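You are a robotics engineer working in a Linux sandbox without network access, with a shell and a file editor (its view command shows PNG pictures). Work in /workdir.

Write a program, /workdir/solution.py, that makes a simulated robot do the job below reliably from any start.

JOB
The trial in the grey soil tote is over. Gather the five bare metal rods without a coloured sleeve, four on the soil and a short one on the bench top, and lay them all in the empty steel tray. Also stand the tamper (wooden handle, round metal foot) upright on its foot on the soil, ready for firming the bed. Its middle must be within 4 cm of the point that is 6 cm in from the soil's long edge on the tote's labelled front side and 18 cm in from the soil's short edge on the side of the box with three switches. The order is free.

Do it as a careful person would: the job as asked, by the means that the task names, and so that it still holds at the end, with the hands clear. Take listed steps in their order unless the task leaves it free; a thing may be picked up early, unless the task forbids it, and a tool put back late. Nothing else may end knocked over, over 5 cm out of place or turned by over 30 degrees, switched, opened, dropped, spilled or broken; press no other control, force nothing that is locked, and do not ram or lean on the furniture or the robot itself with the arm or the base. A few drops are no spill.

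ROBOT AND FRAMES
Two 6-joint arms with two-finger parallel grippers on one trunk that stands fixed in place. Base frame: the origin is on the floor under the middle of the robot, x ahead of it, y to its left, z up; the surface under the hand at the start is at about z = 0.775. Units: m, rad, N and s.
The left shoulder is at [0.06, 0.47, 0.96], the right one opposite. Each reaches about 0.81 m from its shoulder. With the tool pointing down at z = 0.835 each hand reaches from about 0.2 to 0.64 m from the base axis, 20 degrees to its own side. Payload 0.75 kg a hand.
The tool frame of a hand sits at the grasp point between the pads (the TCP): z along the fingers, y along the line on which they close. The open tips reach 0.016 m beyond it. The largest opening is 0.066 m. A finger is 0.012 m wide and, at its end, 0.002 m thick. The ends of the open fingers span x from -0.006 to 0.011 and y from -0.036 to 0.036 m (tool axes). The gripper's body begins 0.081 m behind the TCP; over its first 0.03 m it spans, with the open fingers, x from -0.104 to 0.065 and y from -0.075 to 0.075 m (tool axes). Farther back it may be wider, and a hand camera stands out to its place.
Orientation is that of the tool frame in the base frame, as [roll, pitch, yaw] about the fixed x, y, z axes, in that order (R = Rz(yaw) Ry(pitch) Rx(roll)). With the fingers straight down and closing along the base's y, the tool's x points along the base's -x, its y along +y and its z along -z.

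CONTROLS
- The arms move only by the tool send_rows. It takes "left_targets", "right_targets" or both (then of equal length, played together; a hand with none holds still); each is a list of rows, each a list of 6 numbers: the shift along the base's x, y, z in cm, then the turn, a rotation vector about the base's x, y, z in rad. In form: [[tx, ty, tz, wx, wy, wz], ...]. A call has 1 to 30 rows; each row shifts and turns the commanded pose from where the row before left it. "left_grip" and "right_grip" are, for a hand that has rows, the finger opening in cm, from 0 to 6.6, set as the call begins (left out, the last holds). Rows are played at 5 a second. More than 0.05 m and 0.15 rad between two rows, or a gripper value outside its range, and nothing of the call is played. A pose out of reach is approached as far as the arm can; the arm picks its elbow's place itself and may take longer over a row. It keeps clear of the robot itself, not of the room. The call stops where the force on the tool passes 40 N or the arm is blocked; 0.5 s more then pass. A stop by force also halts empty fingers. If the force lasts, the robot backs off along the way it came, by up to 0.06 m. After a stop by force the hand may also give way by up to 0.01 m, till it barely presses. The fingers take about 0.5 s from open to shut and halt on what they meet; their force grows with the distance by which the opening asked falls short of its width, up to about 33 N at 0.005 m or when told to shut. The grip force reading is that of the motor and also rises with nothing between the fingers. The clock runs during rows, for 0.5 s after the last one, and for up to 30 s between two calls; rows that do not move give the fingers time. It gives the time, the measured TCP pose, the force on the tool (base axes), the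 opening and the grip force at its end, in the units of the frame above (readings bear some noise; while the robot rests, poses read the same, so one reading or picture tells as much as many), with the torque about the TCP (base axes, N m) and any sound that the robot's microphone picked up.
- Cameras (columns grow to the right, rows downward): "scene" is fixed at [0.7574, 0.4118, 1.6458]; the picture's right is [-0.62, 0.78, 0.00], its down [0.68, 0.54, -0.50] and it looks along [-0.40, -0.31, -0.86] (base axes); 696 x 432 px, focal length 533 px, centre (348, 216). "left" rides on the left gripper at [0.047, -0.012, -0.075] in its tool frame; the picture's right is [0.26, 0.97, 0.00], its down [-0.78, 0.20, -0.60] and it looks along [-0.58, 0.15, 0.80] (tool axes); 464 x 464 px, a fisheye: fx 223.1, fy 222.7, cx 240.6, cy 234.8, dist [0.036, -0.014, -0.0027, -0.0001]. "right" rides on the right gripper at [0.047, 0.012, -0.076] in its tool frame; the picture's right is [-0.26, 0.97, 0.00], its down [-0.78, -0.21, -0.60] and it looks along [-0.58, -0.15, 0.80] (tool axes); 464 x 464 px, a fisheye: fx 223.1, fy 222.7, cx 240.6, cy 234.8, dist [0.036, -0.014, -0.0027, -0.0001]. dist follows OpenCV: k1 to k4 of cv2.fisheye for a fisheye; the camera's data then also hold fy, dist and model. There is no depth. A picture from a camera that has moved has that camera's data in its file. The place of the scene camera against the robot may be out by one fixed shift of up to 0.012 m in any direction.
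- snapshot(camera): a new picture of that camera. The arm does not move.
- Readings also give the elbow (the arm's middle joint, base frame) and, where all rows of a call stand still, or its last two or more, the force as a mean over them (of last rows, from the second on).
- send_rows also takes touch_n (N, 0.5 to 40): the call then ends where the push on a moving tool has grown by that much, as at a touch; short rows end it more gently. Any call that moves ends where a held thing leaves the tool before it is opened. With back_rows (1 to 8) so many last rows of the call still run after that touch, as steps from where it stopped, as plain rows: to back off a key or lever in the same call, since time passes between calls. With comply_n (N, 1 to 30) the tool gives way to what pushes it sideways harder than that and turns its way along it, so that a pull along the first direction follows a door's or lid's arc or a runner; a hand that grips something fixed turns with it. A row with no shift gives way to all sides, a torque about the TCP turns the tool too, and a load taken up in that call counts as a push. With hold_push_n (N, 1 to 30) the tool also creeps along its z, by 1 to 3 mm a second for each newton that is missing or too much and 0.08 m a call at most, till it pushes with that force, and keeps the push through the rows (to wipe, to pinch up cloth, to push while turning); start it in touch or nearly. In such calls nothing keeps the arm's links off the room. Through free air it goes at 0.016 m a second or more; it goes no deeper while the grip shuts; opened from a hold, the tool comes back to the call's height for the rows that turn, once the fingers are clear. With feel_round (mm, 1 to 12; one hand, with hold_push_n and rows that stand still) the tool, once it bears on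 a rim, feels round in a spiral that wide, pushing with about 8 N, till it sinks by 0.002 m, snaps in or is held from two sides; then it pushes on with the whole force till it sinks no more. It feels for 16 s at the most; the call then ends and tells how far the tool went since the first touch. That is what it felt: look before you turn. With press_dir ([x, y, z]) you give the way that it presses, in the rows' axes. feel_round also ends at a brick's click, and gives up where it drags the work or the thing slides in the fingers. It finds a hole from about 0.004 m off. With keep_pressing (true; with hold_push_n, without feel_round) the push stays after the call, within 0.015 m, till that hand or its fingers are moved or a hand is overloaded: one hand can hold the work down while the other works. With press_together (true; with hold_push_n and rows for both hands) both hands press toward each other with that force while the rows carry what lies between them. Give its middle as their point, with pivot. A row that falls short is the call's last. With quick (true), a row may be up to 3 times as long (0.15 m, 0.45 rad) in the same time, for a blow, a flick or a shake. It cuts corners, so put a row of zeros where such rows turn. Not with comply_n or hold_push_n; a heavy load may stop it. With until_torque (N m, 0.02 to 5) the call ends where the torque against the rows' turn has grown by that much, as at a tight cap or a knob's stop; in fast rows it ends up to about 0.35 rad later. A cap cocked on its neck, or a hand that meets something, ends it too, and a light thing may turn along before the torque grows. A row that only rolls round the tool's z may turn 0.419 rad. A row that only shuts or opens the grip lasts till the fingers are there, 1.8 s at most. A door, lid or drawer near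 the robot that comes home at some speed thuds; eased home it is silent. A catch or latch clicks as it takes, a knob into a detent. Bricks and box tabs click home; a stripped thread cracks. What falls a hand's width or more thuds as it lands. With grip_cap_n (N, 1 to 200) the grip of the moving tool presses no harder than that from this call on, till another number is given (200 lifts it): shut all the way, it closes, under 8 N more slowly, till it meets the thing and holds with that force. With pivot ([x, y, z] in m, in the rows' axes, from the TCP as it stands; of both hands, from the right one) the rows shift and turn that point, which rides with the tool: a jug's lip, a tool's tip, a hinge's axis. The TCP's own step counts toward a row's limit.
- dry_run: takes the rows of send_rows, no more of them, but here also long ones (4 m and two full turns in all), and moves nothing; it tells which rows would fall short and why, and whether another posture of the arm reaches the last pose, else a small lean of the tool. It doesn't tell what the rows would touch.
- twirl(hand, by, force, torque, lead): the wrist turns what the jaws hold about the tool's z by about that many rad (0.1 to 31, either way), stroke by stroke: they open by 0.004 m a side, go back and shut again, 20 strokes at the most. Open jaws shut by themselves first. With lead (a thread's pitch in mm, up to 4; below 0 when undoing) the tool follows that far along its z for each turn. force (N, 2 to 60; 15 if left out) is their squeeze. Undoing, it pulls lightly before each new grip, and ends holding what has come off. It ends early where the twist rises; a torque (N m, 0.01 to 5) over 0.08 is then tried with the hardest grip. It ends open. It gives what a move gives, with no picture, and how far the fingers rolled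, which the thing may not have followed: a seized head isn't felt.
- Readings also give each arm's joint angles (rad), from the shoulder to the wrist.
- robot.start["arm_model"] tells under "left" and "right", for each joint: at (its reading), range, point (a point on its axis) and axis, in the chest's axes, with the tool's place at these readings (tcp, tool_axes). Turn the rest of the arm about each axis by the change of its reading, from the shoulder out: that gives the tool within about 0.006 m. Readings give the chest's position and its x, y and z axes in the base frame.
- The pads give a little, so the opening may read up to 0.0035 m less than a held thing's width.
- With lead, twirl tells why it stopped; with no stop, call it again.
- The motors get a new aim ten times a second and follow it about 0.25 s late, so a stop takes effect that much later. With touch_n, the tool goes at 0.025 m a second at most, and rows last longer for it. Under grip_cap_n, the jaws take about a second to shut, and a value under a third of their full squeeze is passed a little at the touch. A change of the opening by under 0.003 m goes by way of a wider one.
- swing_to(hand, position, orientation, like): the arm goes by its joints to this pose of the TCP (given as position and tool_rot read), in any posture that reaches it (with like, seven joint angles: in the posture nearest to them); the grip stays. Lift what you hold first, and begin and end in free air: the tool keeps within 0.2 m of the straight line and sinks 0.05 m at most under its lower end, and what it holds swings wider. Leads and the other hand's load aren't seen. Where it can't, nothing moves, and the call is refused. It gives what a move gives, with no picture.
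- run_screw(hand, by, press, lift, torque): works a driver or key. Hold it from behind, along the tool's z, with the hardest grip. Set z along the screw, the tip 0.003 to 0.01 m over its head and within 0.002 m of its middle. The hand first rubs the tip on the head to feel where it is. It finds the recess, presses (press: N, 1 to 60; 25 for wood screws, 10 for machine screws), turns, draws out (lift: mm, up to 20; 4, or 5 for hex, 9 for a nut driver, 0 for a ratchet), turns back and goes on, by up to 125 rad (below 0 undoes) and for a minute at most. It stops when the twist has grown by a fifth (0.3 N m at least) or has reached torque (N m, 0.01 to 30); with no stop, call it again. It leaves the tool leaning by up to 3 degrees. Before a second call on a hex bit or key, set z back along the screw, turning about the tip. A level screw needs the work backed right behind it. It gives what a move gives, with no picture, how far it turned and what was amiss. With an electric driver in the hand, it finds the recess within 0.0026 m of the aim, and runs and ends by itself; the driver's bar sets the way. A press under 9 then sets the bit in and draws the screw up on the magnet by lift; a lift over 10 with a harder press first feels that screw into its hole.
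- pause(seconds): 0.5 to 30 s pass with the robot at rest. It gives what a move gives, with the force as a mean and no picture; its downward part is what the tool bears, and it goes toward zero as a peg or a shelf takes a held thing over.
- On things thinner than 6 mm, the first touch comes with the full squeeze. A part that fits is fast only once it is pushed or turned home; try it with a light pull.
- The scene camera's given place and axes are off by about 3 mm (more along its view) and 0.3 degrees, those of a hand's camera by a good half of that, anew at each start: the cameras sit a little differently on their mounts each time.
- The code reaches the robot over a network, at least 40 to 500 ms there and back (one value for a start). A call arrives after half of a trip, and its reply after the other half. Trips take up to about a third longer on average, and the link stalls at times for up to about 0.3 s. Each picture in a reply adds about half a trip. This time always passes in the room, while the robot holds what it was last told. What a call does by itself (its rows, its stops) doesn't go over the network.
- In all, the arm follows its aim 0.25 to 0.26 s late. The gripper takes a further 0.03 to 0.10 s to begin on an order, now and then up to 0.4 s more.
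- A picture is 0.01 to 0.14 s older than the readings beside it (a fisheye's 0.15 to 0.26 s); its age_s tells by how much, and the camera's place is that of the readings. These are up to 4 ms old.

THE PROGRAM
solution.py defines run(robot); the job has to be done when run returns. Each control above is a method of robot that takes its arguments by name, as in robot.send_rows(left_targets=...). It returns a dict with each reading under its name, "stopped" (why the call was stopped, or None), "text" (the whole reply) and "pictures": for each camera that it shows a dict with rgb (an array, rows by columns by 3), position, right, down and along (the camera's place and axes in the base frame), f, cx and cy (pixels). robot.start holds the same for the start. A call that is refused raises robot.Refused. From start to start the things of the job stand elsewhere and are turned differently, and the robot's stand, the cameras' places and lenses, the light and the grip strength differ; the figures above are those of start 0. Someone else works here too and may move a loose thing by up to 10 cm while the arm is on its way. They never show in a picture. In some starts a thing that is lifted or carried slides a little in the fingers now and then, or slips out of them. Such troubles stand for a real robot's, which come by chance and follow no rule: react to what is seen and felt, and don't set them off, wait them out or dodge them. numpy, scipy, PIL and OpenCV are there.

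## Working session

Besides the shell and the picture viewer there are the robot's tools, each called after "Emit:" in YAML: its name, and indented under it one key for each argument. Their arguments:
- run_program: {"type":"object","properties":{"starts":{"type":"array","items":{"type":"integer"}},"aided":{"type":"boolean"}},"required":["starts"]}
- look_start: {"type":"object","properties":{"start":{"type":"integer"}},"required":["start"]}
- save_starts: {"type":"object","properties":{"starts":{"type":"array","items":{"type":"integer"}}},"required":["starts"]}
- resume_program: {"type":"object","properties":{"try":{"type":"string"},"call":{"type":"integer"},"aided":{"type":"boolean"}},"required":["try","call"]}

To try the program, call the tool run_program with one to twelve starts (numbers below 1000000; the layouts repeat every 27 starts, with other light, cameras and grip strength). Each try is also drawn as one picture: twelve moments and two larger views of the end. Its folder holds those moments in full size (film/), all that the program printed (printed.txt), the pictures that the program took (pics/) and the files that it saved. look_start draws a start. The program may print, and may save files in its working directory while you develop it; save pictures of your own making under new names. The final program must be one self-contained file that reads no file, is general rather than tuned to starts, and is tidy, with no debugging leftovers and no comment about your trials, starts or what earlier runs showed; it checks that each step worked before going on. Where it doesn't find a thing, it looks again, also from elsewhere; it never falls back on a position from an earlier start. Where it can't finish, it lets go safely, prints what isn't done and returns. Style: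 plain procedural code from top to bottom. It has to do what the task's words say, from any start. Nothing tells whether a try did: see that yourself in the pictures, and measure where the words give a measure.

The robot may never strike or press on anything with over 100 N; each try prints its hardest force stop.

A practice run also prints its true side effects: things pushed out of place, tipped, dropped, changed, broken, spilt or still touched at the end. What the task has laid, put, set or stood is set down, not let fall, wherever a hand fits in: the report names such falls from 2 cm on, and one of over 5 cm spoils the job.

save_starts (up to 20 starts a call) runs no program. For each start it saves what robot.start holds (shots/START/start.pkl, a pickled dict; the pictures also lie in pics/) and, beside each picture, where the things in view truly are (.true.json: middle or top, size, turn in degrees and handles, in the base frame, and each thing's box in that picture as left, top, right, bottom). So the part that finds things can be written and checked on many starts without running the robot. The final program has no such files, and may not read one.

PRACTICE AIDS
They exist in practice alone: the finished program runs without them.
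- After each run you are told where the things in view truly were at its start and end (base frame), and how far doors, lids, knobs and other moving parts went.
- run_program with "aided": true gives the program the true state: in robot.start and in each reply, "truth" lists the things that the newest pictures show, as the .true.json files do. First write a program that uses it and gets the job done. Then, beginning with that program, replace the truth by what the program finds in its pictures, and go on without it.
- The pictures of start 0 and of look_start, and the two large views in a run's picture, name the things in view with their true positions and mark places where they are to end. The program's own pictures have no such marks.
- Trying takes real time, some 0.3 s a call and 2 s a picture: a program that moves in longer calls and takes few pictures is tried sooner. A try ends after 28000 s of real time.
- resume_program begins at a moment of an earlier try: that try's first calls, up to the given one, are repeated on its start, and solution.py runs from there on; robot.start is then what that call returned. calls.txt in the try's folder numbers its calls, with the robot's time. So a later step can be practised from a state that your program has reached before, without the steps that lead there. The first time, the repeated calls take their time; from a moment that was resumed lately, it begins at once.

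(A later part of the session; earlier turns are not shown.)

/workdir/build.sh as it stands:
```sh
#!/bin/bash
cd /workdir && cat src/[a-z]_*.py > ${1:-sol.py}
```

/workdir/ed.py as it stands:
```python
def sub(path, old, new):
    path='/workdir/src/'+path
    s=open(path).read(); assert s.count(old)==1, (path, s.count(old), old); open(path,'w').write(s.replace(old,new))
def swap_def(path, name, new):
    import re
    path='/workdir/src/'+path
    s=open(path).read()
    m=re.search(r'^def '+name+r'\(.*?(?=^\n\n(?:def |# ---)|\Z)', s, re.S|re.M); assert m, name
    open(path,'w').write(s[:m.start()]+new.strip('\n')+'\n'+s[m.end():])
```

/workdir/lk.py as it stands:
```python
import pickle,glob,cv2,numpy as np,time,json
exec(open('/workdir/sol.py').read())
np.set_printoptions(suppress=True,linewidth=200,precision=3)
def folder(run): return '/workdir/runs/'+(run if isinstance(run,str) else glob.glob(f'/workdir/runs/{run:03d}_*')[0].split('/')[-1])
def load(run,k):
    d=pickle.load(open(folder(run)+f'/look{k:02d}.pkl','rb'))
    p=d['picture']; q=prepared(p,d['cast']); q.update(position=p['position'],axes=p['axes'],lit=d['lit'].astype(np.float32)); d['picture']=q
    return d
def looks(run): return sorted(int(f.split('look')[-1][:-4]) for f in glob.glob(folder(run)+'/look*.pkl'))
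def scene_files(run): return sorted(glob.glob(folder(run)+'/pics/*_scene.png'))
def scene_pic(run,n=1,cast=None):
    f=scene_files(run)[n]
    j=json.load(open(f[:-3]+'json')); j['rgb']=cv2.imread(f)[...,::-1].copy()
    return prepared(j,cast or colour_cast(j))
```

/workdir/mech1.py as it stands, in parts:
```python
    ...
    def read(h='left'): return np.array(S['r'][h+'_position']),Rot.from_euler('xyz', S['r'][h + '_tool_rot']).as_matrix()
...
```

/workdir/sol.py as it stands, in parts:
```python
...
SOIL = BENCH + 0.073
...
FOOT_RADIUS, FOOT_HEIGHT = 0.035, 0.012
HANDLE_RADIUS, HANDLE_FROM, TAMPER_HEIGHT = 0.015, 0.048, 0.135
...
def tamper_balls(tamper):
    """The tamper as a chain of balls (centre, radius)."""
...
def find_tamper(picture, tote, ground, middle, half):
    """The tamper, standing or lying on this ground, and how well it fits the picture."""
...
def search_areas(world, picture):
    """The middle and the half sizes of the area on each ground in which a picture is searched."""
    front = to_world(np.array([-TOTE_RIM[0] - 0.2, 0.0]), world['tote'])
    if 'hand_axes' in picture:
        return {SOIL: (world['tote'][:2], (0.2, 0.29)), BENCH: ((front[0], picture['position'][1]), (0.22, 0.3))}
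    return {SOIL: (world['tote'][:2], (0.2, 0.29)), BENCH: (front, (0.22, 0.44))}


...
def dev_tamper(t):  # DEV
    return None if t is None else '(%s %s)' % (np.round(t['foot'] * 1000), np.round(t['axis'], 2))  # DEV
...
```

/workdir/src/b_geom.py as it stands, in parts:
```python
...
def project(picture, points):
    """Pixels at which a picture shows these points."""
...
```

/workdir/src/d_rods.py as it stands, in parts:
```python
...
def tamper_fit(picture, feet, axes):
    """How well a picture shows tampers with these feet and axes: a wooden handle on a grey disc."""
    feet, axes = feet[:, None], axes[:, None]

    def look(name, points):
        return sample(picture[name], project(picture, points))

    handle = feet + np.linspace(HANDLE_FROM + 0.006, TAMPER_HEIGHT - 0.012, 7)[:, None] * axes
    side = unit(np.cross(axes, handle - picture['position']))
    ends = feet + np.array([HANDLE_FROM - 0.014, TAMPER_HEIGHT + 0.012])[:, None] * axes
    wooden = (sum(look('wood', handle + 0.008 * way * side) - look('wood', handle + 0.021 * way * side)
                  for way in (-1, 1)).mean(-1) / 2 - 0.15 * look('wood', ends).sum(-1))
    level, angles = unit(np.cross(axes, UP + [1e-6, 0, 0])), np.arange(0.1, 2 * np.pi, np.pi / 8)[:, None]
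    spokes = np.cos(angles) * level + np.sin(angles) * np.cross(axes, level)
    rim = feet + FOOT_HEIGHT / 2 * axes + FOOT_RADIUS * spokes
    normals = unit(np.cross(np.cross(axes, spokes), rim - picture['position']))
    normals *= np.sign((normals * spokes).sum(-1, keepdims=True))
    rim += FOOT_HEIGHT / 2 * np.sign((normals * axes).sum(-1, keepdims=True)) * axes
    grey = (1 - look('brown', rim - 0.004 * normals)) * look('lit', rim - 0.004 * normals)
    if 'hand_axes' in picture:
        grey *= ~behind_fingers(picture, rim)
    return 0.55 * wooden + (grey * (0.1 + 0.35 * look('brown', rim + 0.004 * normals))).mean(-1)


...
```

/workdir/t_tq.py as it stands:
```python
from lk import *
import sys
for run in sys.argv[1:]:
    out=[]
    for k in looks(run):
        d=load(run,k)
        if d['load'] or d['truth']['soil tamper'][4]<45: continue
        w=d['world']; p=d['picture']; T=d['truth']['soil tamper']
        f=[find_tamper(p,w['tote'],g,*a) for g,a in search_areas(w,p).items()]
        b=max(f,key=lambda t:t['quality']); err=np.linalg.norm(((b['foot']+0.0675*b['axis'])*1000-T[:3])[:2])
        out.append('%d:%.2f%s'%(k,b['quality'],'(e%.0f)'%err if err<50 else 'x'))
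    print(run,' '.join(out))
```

```bash
cd /workdir && cat > t_tv.py <<'E'
from lk import *
import sys
ims=[]
for a in sys.argv[1:]:
    run,k=a.split(':'); k=int(k)
    d=load(run,k); p=d['picture']; w=d['world']
    t=max([find_tamper(p,w['tote'],g,*a) for g,a in search_areas(w,p).items()],key=lambda t:t['quality']); print(a,dev_tamper(t),t['quality'],d['truth']['soil tamper'])
    im=p['rgb'][...,::-1].copy()
    for c,r in tamper_balls(t): cv2.circle(im,tuple(int(v) for v in project(p,c)),1,(0,0,255),-1)
    ims.append(im)
ims+=[0*ims[0]]*(-len(ims)%4)
cv2.imwrite('v/a.png',np.vstack([np.hstack(ims[i:i+4]) for i in range(0,len(ims),4)]))
E
python3 t_tv.py 021_start33:35 021_start33:36 021_start39:17 021_start39:18 021_start39:21 021_start39:25 021_start35:25 021_start38:30; grep -n "DROP\|STEP\|SURVEY\|   tamper (\|TRUE soil tamper" runs/021_start39/log.txt | sed -n 12,60p | cut -c1-140
```

```text
021_start33:35 ([ 345. -325.  812.] [-0.22  0.96 -0.16]) 0.5742439031600952 [ 321. -202.  801.  -11.   99.]
021_start33:36 ([ 311. -140.  812.] [ 0.19 -0.97 -0.16]) 0.48982304334640503 [ 321. -202.  801.  -11.   99.]
021_start39:17 ([461. 118. 775.] [0. 0. 1.]) 0.43563157320022583 [491.  53. 814.  19.  87.]
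021_start39:18 ([453. 164. 812.] [ 0.29 -0.94 -0.16]) 0.6269852519035339 [491.  53. 814.  19.  87.]
021_start39:21 ([463. 170. 812.] [ 0.38 -0.91 -0.16]) 0.3822868764400482 [491.  53. 814.  19.  87.]
021_start39:25 ([449. 166. 812.] [ 0.43 -0.89 -0.16]) 0.6543266177177429 [491.  53. 814.  19.  87.]
021_start35:25 ([489. 270. 812.] [-0.2  -0.97 -0.16]) 0.6353059411048889 [460. 164. 805.  84.  99.]
021_start38:30 ([ 421. -180.  812.] [ 0.4  -0.9  -0.16]) 0.5789235830307007 [ 441. -215.  803.   28.   97.]
233:   tamper ([ 396. -135.  775.] [0. 0. 1.]) 0.775 0.87
243:          TRUE soil tamper [ 391. -132.  845.  -85.    1.]
245:          TRUE soil tamper [ 397. -138.  877.  -84.    2.]
248:          TRUE soil tamper [ 399. -143.  912.  -84.    6.]
250:          TRUE soil tamper [474. -15. 998. -78.   1.]
251:DROP tamper
254:          TRUE soil tamper [491.  53. 814.  19.  87.]
255:SURVEY
260:   tamper ([452. 185. 812.] [ 0.33 -0.93 -0.16]) 0.775 0.69
286:STEP left tamper [ 0.482  0.106  0.799 -1.225  0.4   -0.2  ] 1.34
289:   tamper ([520. -11. 812.] [-0.27  0.95 -0.16]) 0.775 0.63
293:   tamper ([521.  -6. 812.] [-0.32  0.93 -0.16]) 0.775 0.72
302:          TRUE soil tamper [495.  51. 814.  15.  86.]
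309:          TRUE soil tamper [490.  58. 816.  17.  84.]
311:          TRUE soil tamper [493.  50. 844.  15.  86.]
314:          TRUE soil tamper [502.  43. 986.  16.  86.]
316:          TRUE soil tamper [ 544.  120. 1018.  -28.   54.]
318:          TRUE soil tamper [589. 203. 996. -63.  11.]
320:          TRUE soil tamper [589. 206. 970. -61.  12.]
323:          TRUE soil tamper [589. 199. 942. -58.  15.]
325:          TRUE soil tamper [589. 198. 917. -59.  15.]
330:          TRUE soil tamper [608. 203. 915. -58.   2.]
333:   tamper ([618. 210. 848.] [0. 0. 1.]) 0.848 0.57
338:STEP right (501 -215 39 L114 w15 s0.99 yn g0.775) [ 0.51  -0.208  0.794  0.686 -0.     0.35 ] 5.46
386:SURVEY
391:   tamper ([610. 215. 848.] [0. 0. 1.]) 0.848 0.86
```

View /workdir/v/a.png

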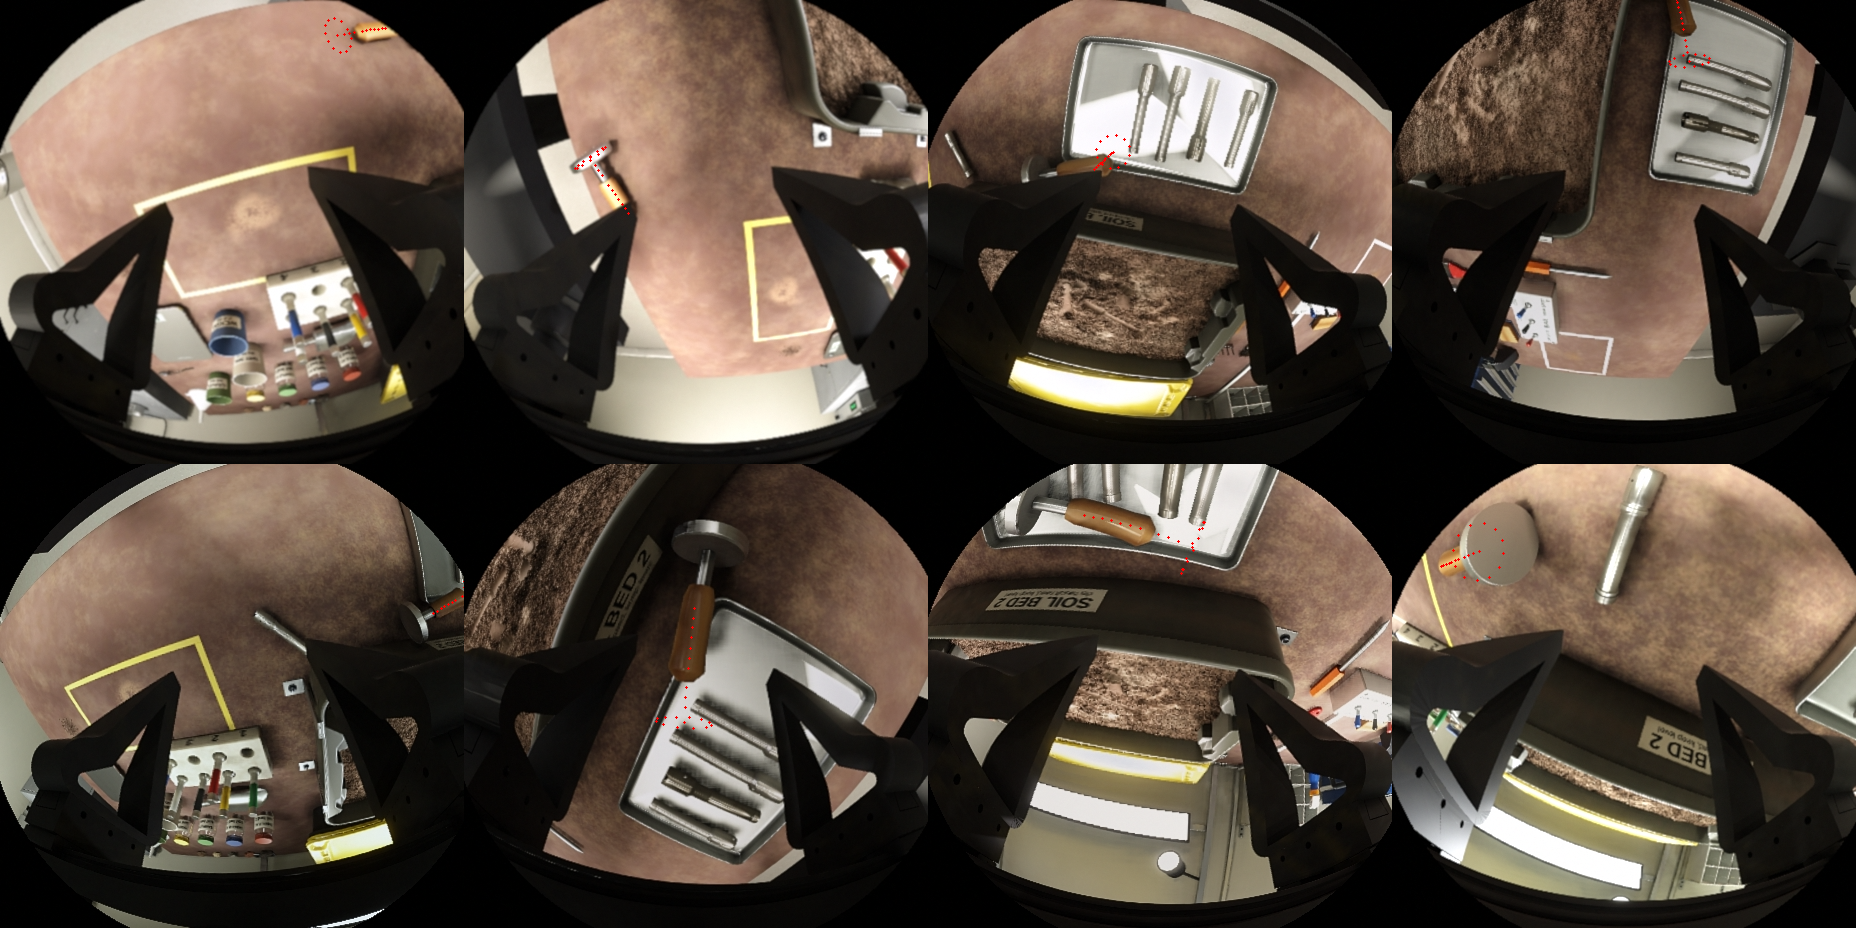

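```bash
cd /workdir && python3 - <<'E'
from ed import *
sub('d_rods.py',"""    return 0.55 * wooden + (grey * (0.1 + 0.35 * look('brown', rim + 0.004 * normals))).mean(-1)
""","""    step = np.abs(look('log', rim + 0.004 * normals) - look('log', rim - 0.004 * normals)).mean(-1)
    edge = np.maximum(look('brown', rim + 0.004 * normals), np.minimum(step / 0.6, 0.7))
    shaft = feet + np.linspace(FOOT_HEIGHT + 0.014, HANDLE_FROM - 0.006, 3)[:, None] * axes
    lights = np.stack([look('log', shaft + offset * side[:, :1]).mean((1, 2)) for offset in np.linspace(-0.011, 0.011, 9)])
    return 0.55 * wooden + 0.38 * (grey * edge).mean(-1) + 0.07 * np.minimum(np.ptp(lights, axis=0), 1)
""")
E
./build.sh; python3 t_tq.py 021_start33 021_start34 021_start35 & python3 t_tq.py 021_start37 021_start38 021_start39; wait
cat > t_ts.py <<'E'
from lk import *
import sys
for run in sys.argv[1:]:
    ks=looks(run); d=load(run,ks[-1]); w=d['world']; out=[]
    for n in sorted(set([2,len(scene_files(run))-1])):
        p=scene_pic(run,n); T=(load(run,ks[0]) if n==2 else d)['truth']['soil tamper']
        f=[find_tamper(p,w['tote'],g,*a) for g,a in search_areas(w,p).items()]
        b=max(f,key=lambda t:t['quality']); err=np.linalg.norm(((b['foot']+0.0675*b['axis'])*1000-T[:3])[:2])
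        out.append('S%.2f/%.2f(e%.0f)%s'%(b['quality'],min(t['quality'] for t in f),err,'L' if b['lying'] else ''))
    for k in ks[-5:]:
        d=load(run,k)
        if d['load']: continue
        w=d['world']; p=d['picture']; T=d['truth']['soil tamper']
        f=[find_tamper(p,w['tote'],g,*a) for g,a in search_areas(w,p).items()]
        b=max(f,key=lambda t:t['quality']); err=np.linalg.norm(((b['foot']+0.0675*b['axis'])*1000-T[:3])[:2])
        out.append('%d:%.2f%s%s'%(k,b['quality'],'(e%.0f)'%err if err<50 else 'x','L' if b['lying'] else ''))
    print(run,' '.join(out))
E
python3 t_ts.py $(ls runs | grep ^019) > o1 & python3 t_ts.py $(ls runs | grep '^02[01]') > o2; wait; cat o1 o2
```

```text
021_start37 26:0.26x 27:0.24x 28:0.25x 29:0.24x 30:0.24x
021_start38 16:0.15x 17:0.09x 18:0.16x 19:0.20x 20:0.70(e8) 21:0.51(e12) 22:0.25x 23:0.21x 24:0.13x 25:0.19x 26:0.75(e5) 27:0.28x 29:0.30x 30:0.58(e22) 32:0.30x 33:0.76(e8)
021_start39 17:0.50x 18:0.68x 19:0.73(e14) 20:0.68x 21:0.47x 22:0.42x 23:0.32x 24:0.69(e7) 25:0.76(e48)
021_start33 24:0.30x 25:0.16x 26:0.14x 27:0.21x 28:0.85(e3) 29:0.83(e2) 30:0.32x 31:0.17x 32:0.15x 33:0.24x 34:0.84(e4) 35:0.61x 36:0.56(e4) 37:0.28x 38:0.24x 39:0.30x 40:0.17x 41:0.14x 42:0.22x 43:0.87(e4) 44:0.60x 45:0.70(e5) 46:0.25x 47:0.28x 48:0.16x 49:0.21x 50:0.21x 51:0.88(e2) 52:0.59x 53:0.60(e4) 54:0.26x 55:0.32x 56:0.15x 57:0.21x 58:0.22x 59:0.88(e2) 60:0.61x 61:0.58(e4) 62:0.28x 63:0.24x 64:0.32x 65:0.15x 66:0.15x 67:0.23x 68:0.85(e2) 69:0.81(e2) 70:0.33x 71:0.13x 72:0.11x 73:0.23x 74:0.84(e4) 75:0.61x 76:0.65(e5) 77:0.84(e0) 78:0.30x 79:0.15x 80:0.19x 81:0.27x 82:0.86(e4) 83:0.80(e2) 84:0.31x 85:0.17x 86:0.12x 87:0.20x 88:0.86(e4)
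021_start34 19:0.78(e10)
021_start35 21:0.77(e2) 25:0.80(e7) 26:0.81(e4)
019_start10 S0.70/0.38(e6) S0.81/0.27(e6) 15:0.36xL 16:0.72(e6) 17:0.77(e11) 19:0.72(e10)
019_start13 S0.81/0.22(e16) S0.89/0.28(e5) 17:0.86(e8) 18:0.21x 20:0.62(e2)
019_start14 S0.79/0.20(e9) S0.85/0.00(e9) 15:0.31xL 16:0.85(e9) 18:0.80(e9)
019_start16 S0.78/0.26(e6) S0.71/0.27(e2) 15:0.33xL 16:0.71(e1) 18:0.80(e1)
019_start17 S0.81/0.38(e7) S0.77/0.37(e4) 15:0.28x 16:0.85(e6) 18:0.85(e5)
019_start18 S0.78/0.30(e12) S0.74/0.41(e8) 15:0.29xL 16:0.84(e7) 18:0.85(e3)
019_start19 S0.79/0.27(e15) S0.81/0.39(e9) 15:0.76(e47)L 16:0.81(e9) 18:0.85(e8)
019_start20 S0.79/0.30(e17) S0.81/0.46(e10) 25:0.74(e18) 26:0.18xL 28:0.68(e12)
019_start21 S0.86/0.28(e12) S0.82/0.51(e2) 15:0.38xL 16:0.84(e6) 18:0.82(e4)
019_start4 S0.85/0.34(e10) S0.86/0.47(e9) 17:0.87(e9) 18:0.29xL 19:0.21xL 21:0.81(e11)
019_start6 S0.78/0.26(e10) S0.85/0.22(e7) 18:0.84(e3) 19:0.89(e6) 21:0.83(e10)
019_start8 S0.83/0.36(e22) S0.87/0.36(e5) 15:0.32xL 16:0.87(e10) 18:0.79(e8)
020_start20 S0.79/0.30(e17) S0.80/0.47(e11) 15:0.28xL 16:0.78(e15) 18:0.76(e14)
020_start22 S0.86/0.30(e7) S0.82/0.52(e8) 15:0.32xL 16:0.84(e9) 18:0.83(e9)
020_start23 S0.84/0.27(e8) S0.83/0.10(e9) 15:0.87(e8) 16:0.29x 18:0.80(e11)
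020_start24 S0.82/0.23(e7) S0.91/0.55(e3) 15:0.44xL 16:0.78(e4) 18:0.74(e3)
020_start25 S0.71/0.34(e5) S0.80/0.26(e13) 15:0.38xL 16:0.83(e4) 18:0.70(e10)
020_start26 S0.79/0.52(e14) S0.87/0.52(e5) 15:0.35xL 16:0.78(e9) 18:0.81(e6)
020_start27 S0.83/0.29(e3) S0.81/0.29(e6) 15:0.39xL 16:0.77(e7) 18:0.76(e7)
020_start28 S0.69/0.32(e14) S0.83/0.00(e8) 15:0.24xL 16:0.85(e7) 17:0.84(e8) 19:0.89(e8)
020_start29 S0.75/0.32(e6) S0.86/0.55(e10) 15:0.21x 16:0.86(e9) 18:0.83(e10)
020_start30 S0.86/0.47(e20) S0.77/0.44(e18) 15:0.26xL 16:0.89(e16) 18:0.80(e14)
020_start31 S0.73/0.27(e10) S0.79/0.56(e7) 15:0.35(e23)L 16:0.83(e5) 18:0.86(e4)
020_start32 S0.79/0.26(e18) S0.73/0.28(e5) 12:0.27x 13:0.86(e15) 15:0.87(e9)
021_start32 S0.79/0.26(e18) S0.79/0.31(e375)L 14:0.28x 15:0.25xL 17:0.30xL 18:0.85(e15)
021_start33 S0.79/0.44(e1) S0.38/0.35(e35) 84:0.31xL 85:0.17xL 86:0.12xL 87:0.20x 88:0.86(e4)L
021_start34 S0.78/0.24(e10) S0.87/0.00(e13) 21:0.62(e18) 22:0.88(e10) 24:0.90(e15)
021_start35 S0.81/0.25(e20) S0.88/0.31(e6) 24:0.81(e4) 25:0.80(e7)L 26:0.81(e4)L 28:0.62(e27)
021_start36 S0.86/0.22(e12) S0.69/0.50(e507) 14:0.27xL 15:0.27x 17:0.32xL 18:0.81(e10)
021_start37 S0.87/0.35(e40) S0.76/0.40(e34)L 26:0.26xL 27:0.24x 28:0.25xL 29:0.24x 30:0.24x
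021_start38 S0.84/0.24(e10) S0.88/0.80(e9) 39:0.82(e8) 40:0.85(e7) 41:0.85(e9) 43:0.87(e9)
021_start39 S0.79/0.28(e2) S0.87/0.27(e13) 27:0.63(e12) 28:0.28xL 30:0.17xL
```

```bash
cd /workdir && python3 - <<'E'
exec(open('/workdir/lk.py').read())
ims=[]
for run in ('021_start38','020_start31','020_start24'):
    d=load(run,looks(run)[-1]); w=d['world']; p=scene_pic(run,-1)
    im=cv2.resize(p['rgb'][...,::-1],None,fx=3,fy=3)
    for (g,a),col in zip(search_areas(w,p).items(),((0,0,255),(0,255,0))):
        t=find_tamper(p,w['tote'],g,*a); print(run,dev_tamper(t),t['quality'])
        for c,r in tamper_balls(t): cv2.circle(im,tuple(int(3*v+1) for v in project(p,c)),2,col,-1)
        if g==SOIL: c0=(3*project(p,t['foot'])).astype(int)
    im=np.pad(im,((300,300),(300,300),(0,0))); ims.append(im[c0[1]:c0[1]+600,c0[0]:c0[0]+600])
cv2.imwrite('v/a.png',np.hstack(ims))
E
```

```text
021_start38 ([599. 219. 848.] [0. 0. 1.]) 0.8806947469711304
021_start38 ([545. 303. 775.] [0. 0. 1.]) 0.8038488030433655
020_start31 ([606. 203. 848.] [0. 0. 1.]) 0.7906709313392639
020_start31 ([494.  80. 812.] [ 0.57  0.8  -0.16]) 0.5558021664619446
020_start24 ([652. 266. 848.] [0. 0. 1.]) 0.9141691327095032
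020_start24 ([575.  67. 812.] [ 0.29  0.94 -0.16]) 0.5459268689155579
```

View /workdir/v/a.png

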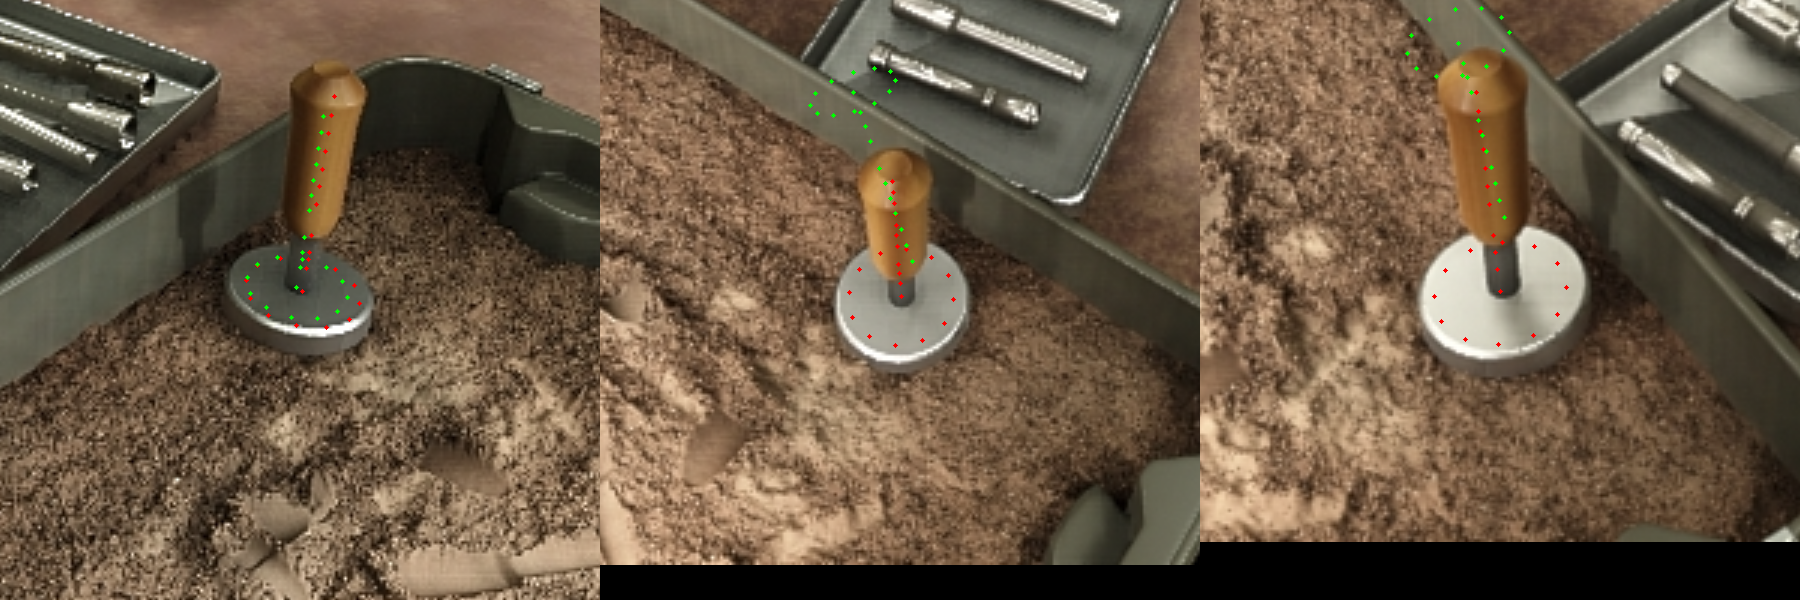

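```bash
cd /workdir && sed -n 125,345p runs/021_start37/log.txt | grep -v "^  *[0-9.]* [lr] n[0-9]* .*g[0-9.]*   $" | cut -c1-200
```

```text
   down [ 1.4 -0.1  0.8  0.9  4.6 -6.2]
          TRUE long metal rod [634. 136. 900. -87.  90.]
          TRUE long metal rod [633. 133. 920. -86.  93.]
          TRUE long metal rod [635. 135. 941. -85.  97.]
          TRUE long metal rod [516. 142. 986. -52.  80.]
DROP rod
          TRUE long metal rod [418.  39. 801. -33.  76.]
      look8 off [ -4.3 -21.1  13. ] slack [2.3 0.6 5.6] (116, 174) 
SURVEY
   tray [ 0.339  0.151 -0.13 ] 0.65
   tamper ([ 364. -211.  775.] [0. 0. 1.]) 0.775 0.86
   rod (623 80 -2 L138 w13 s0.98 ny g0.848)
   rod (385 -94 1 L116 w13 s0.93 yy g0.775)
   in tray ['(292 145 81 L125 w0 s0.82 yy g0.778)', '(231 161 84 L125 w0 s0.57 yy g0.778)'] [True, True]
      look9 off [ -5.4 -17.8  11.3] slack [2.5 1.1 5.8] (141, 158) 
   rod (388 -93 0 L116 w12 s0.94 yy g0.775)
   in tray ['(231 181 84 L125 w0 s0.73 yy g0.778)', '(295 164 81 L125 w0 s0.69 yy g0.778)'] [True, True]
      look10 off [ -7.  -25.4   7.9] slack [3.3 1.4 6.2] (188, 203) 
   in tray ['(295 178 81 L125 w0 s0.82 yy g0.778)', '(242 176 81 L125 w0 s0.75 yy g0.778)', '(374 156 132 L125 w0 s0.45 yy g0.778)'] [True, True]
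   rod (374 156 132 L125 w0 s0.45 yy g0.778)
      look11 off [ -8.2 -23.7   6.9] slack [2.4 0.9 5.8] (124, 156) 
   rod (667 81 0 L70 w17 s0.87 ny g0.848)
   rod (388 -91 0 L116 w14 s0.96 yy g0.775)
   in tray ['(294 162 81 L125 w0 s0.93 yy g0.778)', '(236 196 90 L125 w0 s0.51 yy g0.778)'] [True, True]
      look12 off [ -5.7 -15.4   9.4] slack [2.7 1.  5.8] (184, 202) 
          TRUE rod rack [ 740. -430.  796.  -90.    0.]
      look13 off [ -8.5 -33.9   5.7] slack [-3.4  1.1 -0.2] (235, 265) 
   rod (387 -90 -0 L116 w13 s0.98 yy g0.775)
   rod (384 -23 -116 L52 w14 s0.75 ny g0.775)
          TRUE weighing cup [ 780. -660.  815.  -90.    0.]
      look14 off [ -7.8 -40.2   6.1] slack [-3.2  1.7  0. ] (373, 405) 
      look15 off [ -8.3 -33.7   4.6] slack [-3.4  0.8 -0.3] (178, 230) 
   rod (384 -91 -0 L116 w15 s0.99 yy g0.775)
   rod (391 -8 -117 L88 w13 s0.97 ny g0.775)
STEP left (628 81 0 L148 w17 s0.98 ny g0.848) [ 0.616  0.081  0.864 -3.134  0.09  -0.6  ] 0.95
      look16 off [ -7.3 -29.2   5.3] slack [1.5 0.4 6. ] (211, 258) 
   again ['(661 78 -1 L64 w15 s0.92 ny g0.848)']
   grasp [ 0.615  0.079  0.864 -3.162  0.09  -0.6  ] 1.0 (624 79 -1 L139 w15 s0.98 ny g0.848)
   down [ 0.1 -1.6 -2.3 -1.1 -0.7 -0.3]
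          TRUE bottom metal rod [630. 104. 900. -90.  89.]
          TRUE bottom metal rod [630. 101. 922. -90.  93.]
          TRUE bottom metal rod [631. 104. 946. -90.  94.]
          TRUE bottom metal rod [ 373.  143. 1011.  -12.   71.]
          TRUE bottom metal rod [364. 141. 990. -13.  66.]
          TRUE bottom metal rod [348. 145. 997.  -7.  66.]
      look17 off [ -3.9 -20.5   6.2] slack [3.1 1.5 5.8] (42, 47) 
   tray [ 0.34   0.155 -0.13 ] 0.53
   lay [ 0.268  0.158  0.793 -1.701  0.    -0.605] 3.16
          TRUE bottom metal rod [279. 183. 883.  -8.  91.]
          TRUE bottom metal rod [276. 183. 821.  -7.  94.]
  238.2 l n15 [265 158 798] [-98   0 -35] L0.448 F [-6 10 11] g12.2 HP  
          TRUE bottom metal rod [275. 180. 798.  -7.  94.]
  240.2 l n7 [265 158 798] [-98   0 -35] L0.448 F [-2  2 12] g12.2 HP  
   down [-2.9 -0.   4.4 -4.6 -1.  -7.4]
          TRUE thick metal rod [380. 180. 791.   9.  88.]
          TRUE bottom metal rod [276. 181. 789.  -8.  88.]
          TRUE thick metal rod [438. 195. 791.  24.  88.]
      look18 off [ -5.  -17.7  10.3] slack [2.4 1.3 5.8] (127, 146) 
   tray [ 0.344  0.154 -0.13 ] 0.44
   in tray ['(435 173 111 L125 w0 s0.88 yy g0.778)', '(231 178 84 L125 w0 s0.79 yy g0.778)', '(268 159 81 L125 w0 s0.67 yy g0.778)'] [True, False, True]
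STEP left (391 -8 -117 L88 w13 s0.97 ny g0.775) [ 0.397  0.004  0.791 -2.042 -0.     0.   ] 0.04
      look19 off [ -6.  -22.6   6. ] slack [2.6 0.7 5.4] (71, 78) 
   again ['(403 -8 -125 L108 w11 s0.58 ny g0.775)']
   grasp [ 0.405 -0.004  0.792 -2.182  0.09   0.   ] 0.09 (403 -8 -125 L108 w11 s0.97 ny g0.775)
   down [ 0.8 -2.1  9.1 -7.2  9.8  1.6]
          TRUE long metal rod [426.  36. 803. -32.  75.]
          TRUE long metal rod [423.  41. 823. -32.  74.]
          TRUE long metal rod [426.  40. 877. -32.  74.]
          TRUE long metal rod [ 355.  151. 1019.   -3.   68.]
          TRUE long metal rod [ 350.  162. 1009.   -3.   68.]
      look20 off [ -5.5 -19.4   8.1] slack [3.1 1.1 6. ] (18, 19) 
   tray [ 0.34   0.154 -0.135] 0.41
   lay [ 0.445  0.134  0.796 -1.706  0.15   0.009] 3.24
          TRUE long metal rod [451. 179. 885.  -6.  77.]
          TRUE thick metal rod [440. 195. 791.  20.  90.]
          TRUE long metal rod [457. 177. 831.  -4.  76.]
  285.9 l n17 [446 133 830] [-97   9   1] L0.477 F [-3  4 11] g11.7 HP  
          TRUE long metal rod [454. 176. 831.  -4.  76.]
   down [ 0.9 -0.3 34.7  6.   6.2  3.1]
          TRUE thick metal rod [435. 198. 790.  33.  88.]
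          TRUE long metal rod [445. 182. 849.  -4.  74.]
          TRUE long metal rod [446. 181. 863.  -3.  74.]
          TRUE long metal rod [ 356.  153. 1038.   -3.   76.]
          TRUE long metal rod [ 347.  155. 1035.   -4.   77.]
      look21 off [ -5.7 -18.3   9.6] slack [2.8 0.9 5.9] (24, 25) 
   tray [ 0.341  0.155 -0.127] 0.52
   lay [ 0.447  0.135  0.796 -1.698  0.15   0.009] 3.24
          TRUE long metal rod [448. 179. 881.  -7.  84.]
          TRUE thick metal rod [438. 197. 792.  21.  90.]
          TRUE long metal rod [456. 178. 829.  -6.  83.]
  302.6 l n18 [448 136 832] [-97   9   1] L0.478 F [-10   9  11] g11.7 HP  
   down [ 1.5  1.1 36.6 -2.5  9.4  3.4]
          TRUE thick metal rod [440. 198. 791.  25.  88.]
          TRUE long metal rod [452. 182. 848.  -5.  81.]
          TRUE long metal rod [453. 181. 859.  -5.  81.]
          TRUE long metal rod [ 354.  148. 1068.   -2.   76.]
          TRUE long metal rod [ 348.  156. 1063.   -4.   76.]
      look22 off [ -5.8 -17.1  10.6] slack [2.7 0.7 6.1] (32, 32) 
   tray [ 0.342  0.154 -0.14 ] 0.53
   lay [ 0.447  0.133  0.796 -1.711  0.15   0.009] 3.24
          TRUE long metal rod [453. 179. 881.  -8.  84.]
          TRUE long metal rod [456. 177. 860.  -6.  82.]
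          TRUE thick metal rod [440. 197. 792.  21.  90.]
          TRUE long metal rod [459. 171. 829.  -6.  82.]
          TRUE thick metal rod [437. 196. 791.  22.  90.]
          TRUE long metal rod [453. 168. 827.  -6.  83.]
  324.9 l n17 [441 134 831] [-98   7   0] L0.481 F [ 2 -8 11] g11.9 HP  
          TRUE thick metal rod [436. 199. 791.  23.  90.]
          TRUE long metal rod [450. 175. 827.  -5.  82.]
   down [ -5.4   1.2  35.1   6.4 -21.7  -6.5]
          TRUE thick metal rod [440. 200. 792.  25.  90.]
          TRUE long metal rod [451. 181. 809. -31. 104.]
          TRUE thick metal rod [436. 201. 791.  30.  88.]
          TRUE long metal rod [447. 184. 808. -36. 103.]
      look23 off [ -5.6 -17.5  10.5] slack [2.4 1.1 5.8] (129, 146) 
   tray [ 0.344  0.155 -0.122] 0.44
   in tray ['(437 176 117 L125 w0 s0.78 yy g0.778)', '(231 183 84 L125 w0 s0.69 yy g0.778)', '(447 154 66 L125 w0 s0.56 yy g0.778)', '(270 170 81 L125 w0 s0.50 yy g0.778)'] [True, False, True, True]
STEP left (384 -91 -0 L116 w15 s0.99 yy g0.775) [ 0.394 -0.089  0.796 -0.006 -0.18   0.4  ] 0.46
      look24 off [-10.4 -25.2   8.4] slack [1.2 1.  6.3] (78, 87) 
   again ['(390 -91 179 L124 w16 s0.98 yy g0.775)']
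   grasp [ 0.392 -0.089  0.796 -0.012 -0.18   0.4  ] 0.36 (390 -91 179 L124 w16 s0.99 yy g0.775)
SURVEY
   tray [ 0.339  0.151 -0.132] 0.66
   tamper ([ 364. -211.  775.] [0. 0. 1.]) 0.775 0.86
   rod (385 -94 1 L116 w13 s0.94 yy g0.775)
   in tray ['(431 175 117 L125 w0 s0.76 yy g0.778)', '(267 150 84 L125 w0 s0.70 yy g0.778)', '(231 171 84 L125 w0 s0.59 yy g0.778)', '(427 115 60 L125 w0 s0.49 yy g0.778)'] [True, False, True, True]
STEP left tamper [ 0.365 -0.216  0.875 -1.45  -0.     1.   ] 0.89
```

```bash
cd /workdir && sed -n 326,336p runs/021_start37/log.txt | cut -c1-150; echo; sed -n 201,205p runs/021_start35/log.txt | cut -c1-150;  echo; sed -n 236,246p runs/021_start34/log.txt | cut -c1-250; echo;  sed -n 292,298p runs/021_start38/log.txt | cut -c1-150; echo; sed -n 324,361p runs/021_start34/log.txt | cut -c1-150
```

```text
STEP left (384 -91 -0 L116 w15 s0.99 yy g0.775) [ 0.394 -0.089  0.796 -0.006 -0.18   0.4  ] 0.46
  338.7 l n9 [391 -63 899] [ -3 -11  25] L0.550 F [-11  22   1] g66.0   
      look24 off [-10.4 -25.2   8.4] slack [1.2 1.  6.3] (78, 87) 
   again ['(390 -91 179 L124 w16 s0.98 yy g0.775)']
   grasp [ 0.392 -0.089  0.796 -0.012 -0.18   0.4  ] 0.36 (390 -91 179 L124 w16 s0.99 yy g0.775)
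  342.1 l n4 [393 -82 847] [ -1 -10  23] L0.559 F [-12  21   2] g35.7   
  343.4 l n3 [392 -84 820] [ -1 -10  23] L0.560 F [-11  21   4] g35.7   
  344.8 l n4 [393 -91 807] [ -1 -11  24] L0.563 F [-13  24  14] g36.8   
  346.7 l n6 [388 -79 829] [-1 -9 22] L0.558 F [ 13 -24  -7] g35.7   
SURVEY
  347.8 l n2 [386 -75 851] [-1 -9 22] L0.558 F [ 0 -4 -8] g35.7   

STEP left (626 106 -2 L138 w14 s0.99 ny g0.848) [ 0.622  0.106  0.864 -3.169  0.09  -0.65 ] 1.07
  188.6 l n29 [618 113 955] [-182   13  -39] L0.559 F [-21  15  -1] g65.9   
      look13 off [-2.4 -9.5  4.2] slack [-0.5 -2.1 -0.6] (215, 247) 
   again []
SURVEY

          TRUE steel tray [419. 209. 787.  95.   0.]
  262.9 l n5 [411 184 848] [-174   -2  -25] L0.411 F [-1  2 -9] g34.2   
          TRUE bottom metal rod [428. 194. 789.  87.  88.]
  269.3 l n27 [ 461  218 1038] [ -3   3 -13] L0.586 F [-25  16 -12] g34.2   
  270.9 l n3 [ 460  225 1005] [ 1  1 -7] L0.550 F [ 23 -15   6] g34.2   
  272.3 l n2 [ 459  227 1017] [ 1  0 -6] L0.550 F [ 4 -4 -5] g66.1   
      look14 off [-0.7 17.6  3.6] slack [-2.4  1.8 -2.6] (172, 183) 
   tray [ 0.417  0.22  -1.482] 0.81
   in tray ['(408 333 3 L125 w0 s0.92 yy g0.778)', '(420 280 3 L125 w0 s0.89 yy g0.778)', '(450 240 6 L125 w0 s0.86 yy g0.778)', '(446 205 0 L125 w0 s0.84 yy g0.778)', '(422 93 12 L125 w0 s0.44 yy g0.778)'] [True, True, True, False]
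SURVEY
  278.8 l n12 [ 290  551 1092] [ 0 -4  3] L0.398 F [10  2  5] g66.1   

STEP left (411 -4 3 L78 w10 s0.90 yn g0.775) [ 0.441 -0.002  0.795  0.058 -0.09   0.35 ] 0.22
  331.1 l n19 [437   9 886] [ 5  0 22] L0.566 F [-14  25  -2] g66.0   
  332.4 l n3 [439   6 868] [ 4 -4 19] L0.560 F [ 16 -26  -2] g66.0   
  333.8 l n3 [441   6 888] [ 3 -5 20] L0.559 F [ 14 -22  -3] g66.0   
      look21 off [-2.8 12.3 -2.9] slack [-1.8  2.9  0.4] (34, 39) 
   again []
SURVEY

STEP right tamper [ 0.451 -0.072  0.798 -0.65   0.3   -0.2  ] 6.17
  369.9 r n15 [ 434 -121  937] [-37  16 -11] L0.496 F [-14 -12   0] g65.9   
          TRUE rod rack [ 740. -380.  796.  -90.    0.]
      look19 off [1.5 8.9 1.7] slack [ 3.  -0.7  2.9] (118, 134) 
   tamper ([382. -19. 812.] [ 0.76 -0.64 -0.16]) 0.775 0.75
  373.9 r n2 [ 435 -111  939] [-42  17 -14] L0.496 F [-10 -10   0] g49.9   
  376.4 r n8 [440 -80 834] [-38  17 -11] L0.493 F [ -9 -10   4] g49.9   
  378.7 r n6 [445 -73 797] [-37  17 -11] L0.500 F [-15 -13   7] g50.5   
   down [-1.5 -0.5 -0.5 -0.4  0.7 -0.4]
  380.3 r n2 [445 -72 796] [-37  17 -12] L0.500 F [-10  -9   5] g27.1   
          TRUE soil tamper [ 433.  -73.  801. -111.   99.]
  382.0 r n4 [440 -77 807] [-37  15 -12] L0.503 F [  0   0 -11] g27.1   
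          TRUE soil tamper [ 427.  -77.  812. -109.   99.]
  383.6 r n3 [448 -71 835] [-37  17 -11] L0.506 F [  0  -1 -12] g27.1   
          TRUE soil tamper [ 435.  -72.  840. -113.   98.]
   stand [ 0.322 -0.021  0.859  2.089  0.     1.508] 5.75 [0.084 0.    0.003] 1.51
  385.1 r n3 [449 -71 863] [-37  17 -11] L0.512 F [  1   0 -12] g27.1   
          TRUE soil tamper [ 436.  -71.  868. -112.   98.]
  389.7 r n18 [336 -18 950] [111  52  84] L0.455 F [2 2 2] g27.1   
          TRUE soil tamper [334. -36. 945. -59.  53.]
  391.2 r n3 [327 -25 921] [109  54  77] L0.457 F [-11  -9   3] g27.1   
          TRUE soil tamper [325. -43. 917. -56.  56.]
  394.1 r n10 [324 -20 922] [117   1  85] L0.451 F [ 8  6 -3] g27.1   
          TRUE soil tamper [333. -33. 910. -49.   3.]
      look20 off [1.5 8.9 1.7] slack [ 3.  -0.7  2.9] 0 NOT LOCATED
  397.8 r n3 [319 -22 898] [120   0  87] L0.457 F [-12  -8   4] g27.1   
          TRUE soil tamper [329. -33. 886. -47.   1.]
  399.1 r n2 [320 -21 890] [120   0  86] L0.459 F [-13  -8   4] g27.1   
          TRUE soil tamper [329. -33. 878. -47.   1.]
  403.2 r n16 [321 -21 855] [120  -1  87] L0.467 F [-10  -7  11] g27.1 HP  
          TRUE soil tamper [331. -32. 842. -47.   0.]
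   down [ -0.2   0.3  -4.1   5.3 -11.3   8. ]
  404.4 r n1 [322 -20 855] [120  -1  87] L0.467 F [-5 -3  7] g27.1   
  405.9 r n3 [322 -21 854] [120  -1  87] L0.466 F [4 3 0] g66.0   
  407.9 r n5 [322 -21 911] [120   1  87] L0.459 F [ 13  10 -10] g66.0   
      look21 off [1.5 8.9 1.7] slack [ 3.  -0.7  2.9] 0 NOT LOCATED
   tamper ([317.  -9. 775.] [0. 0. 1.]) 0.775 0.55
SURVEY
```

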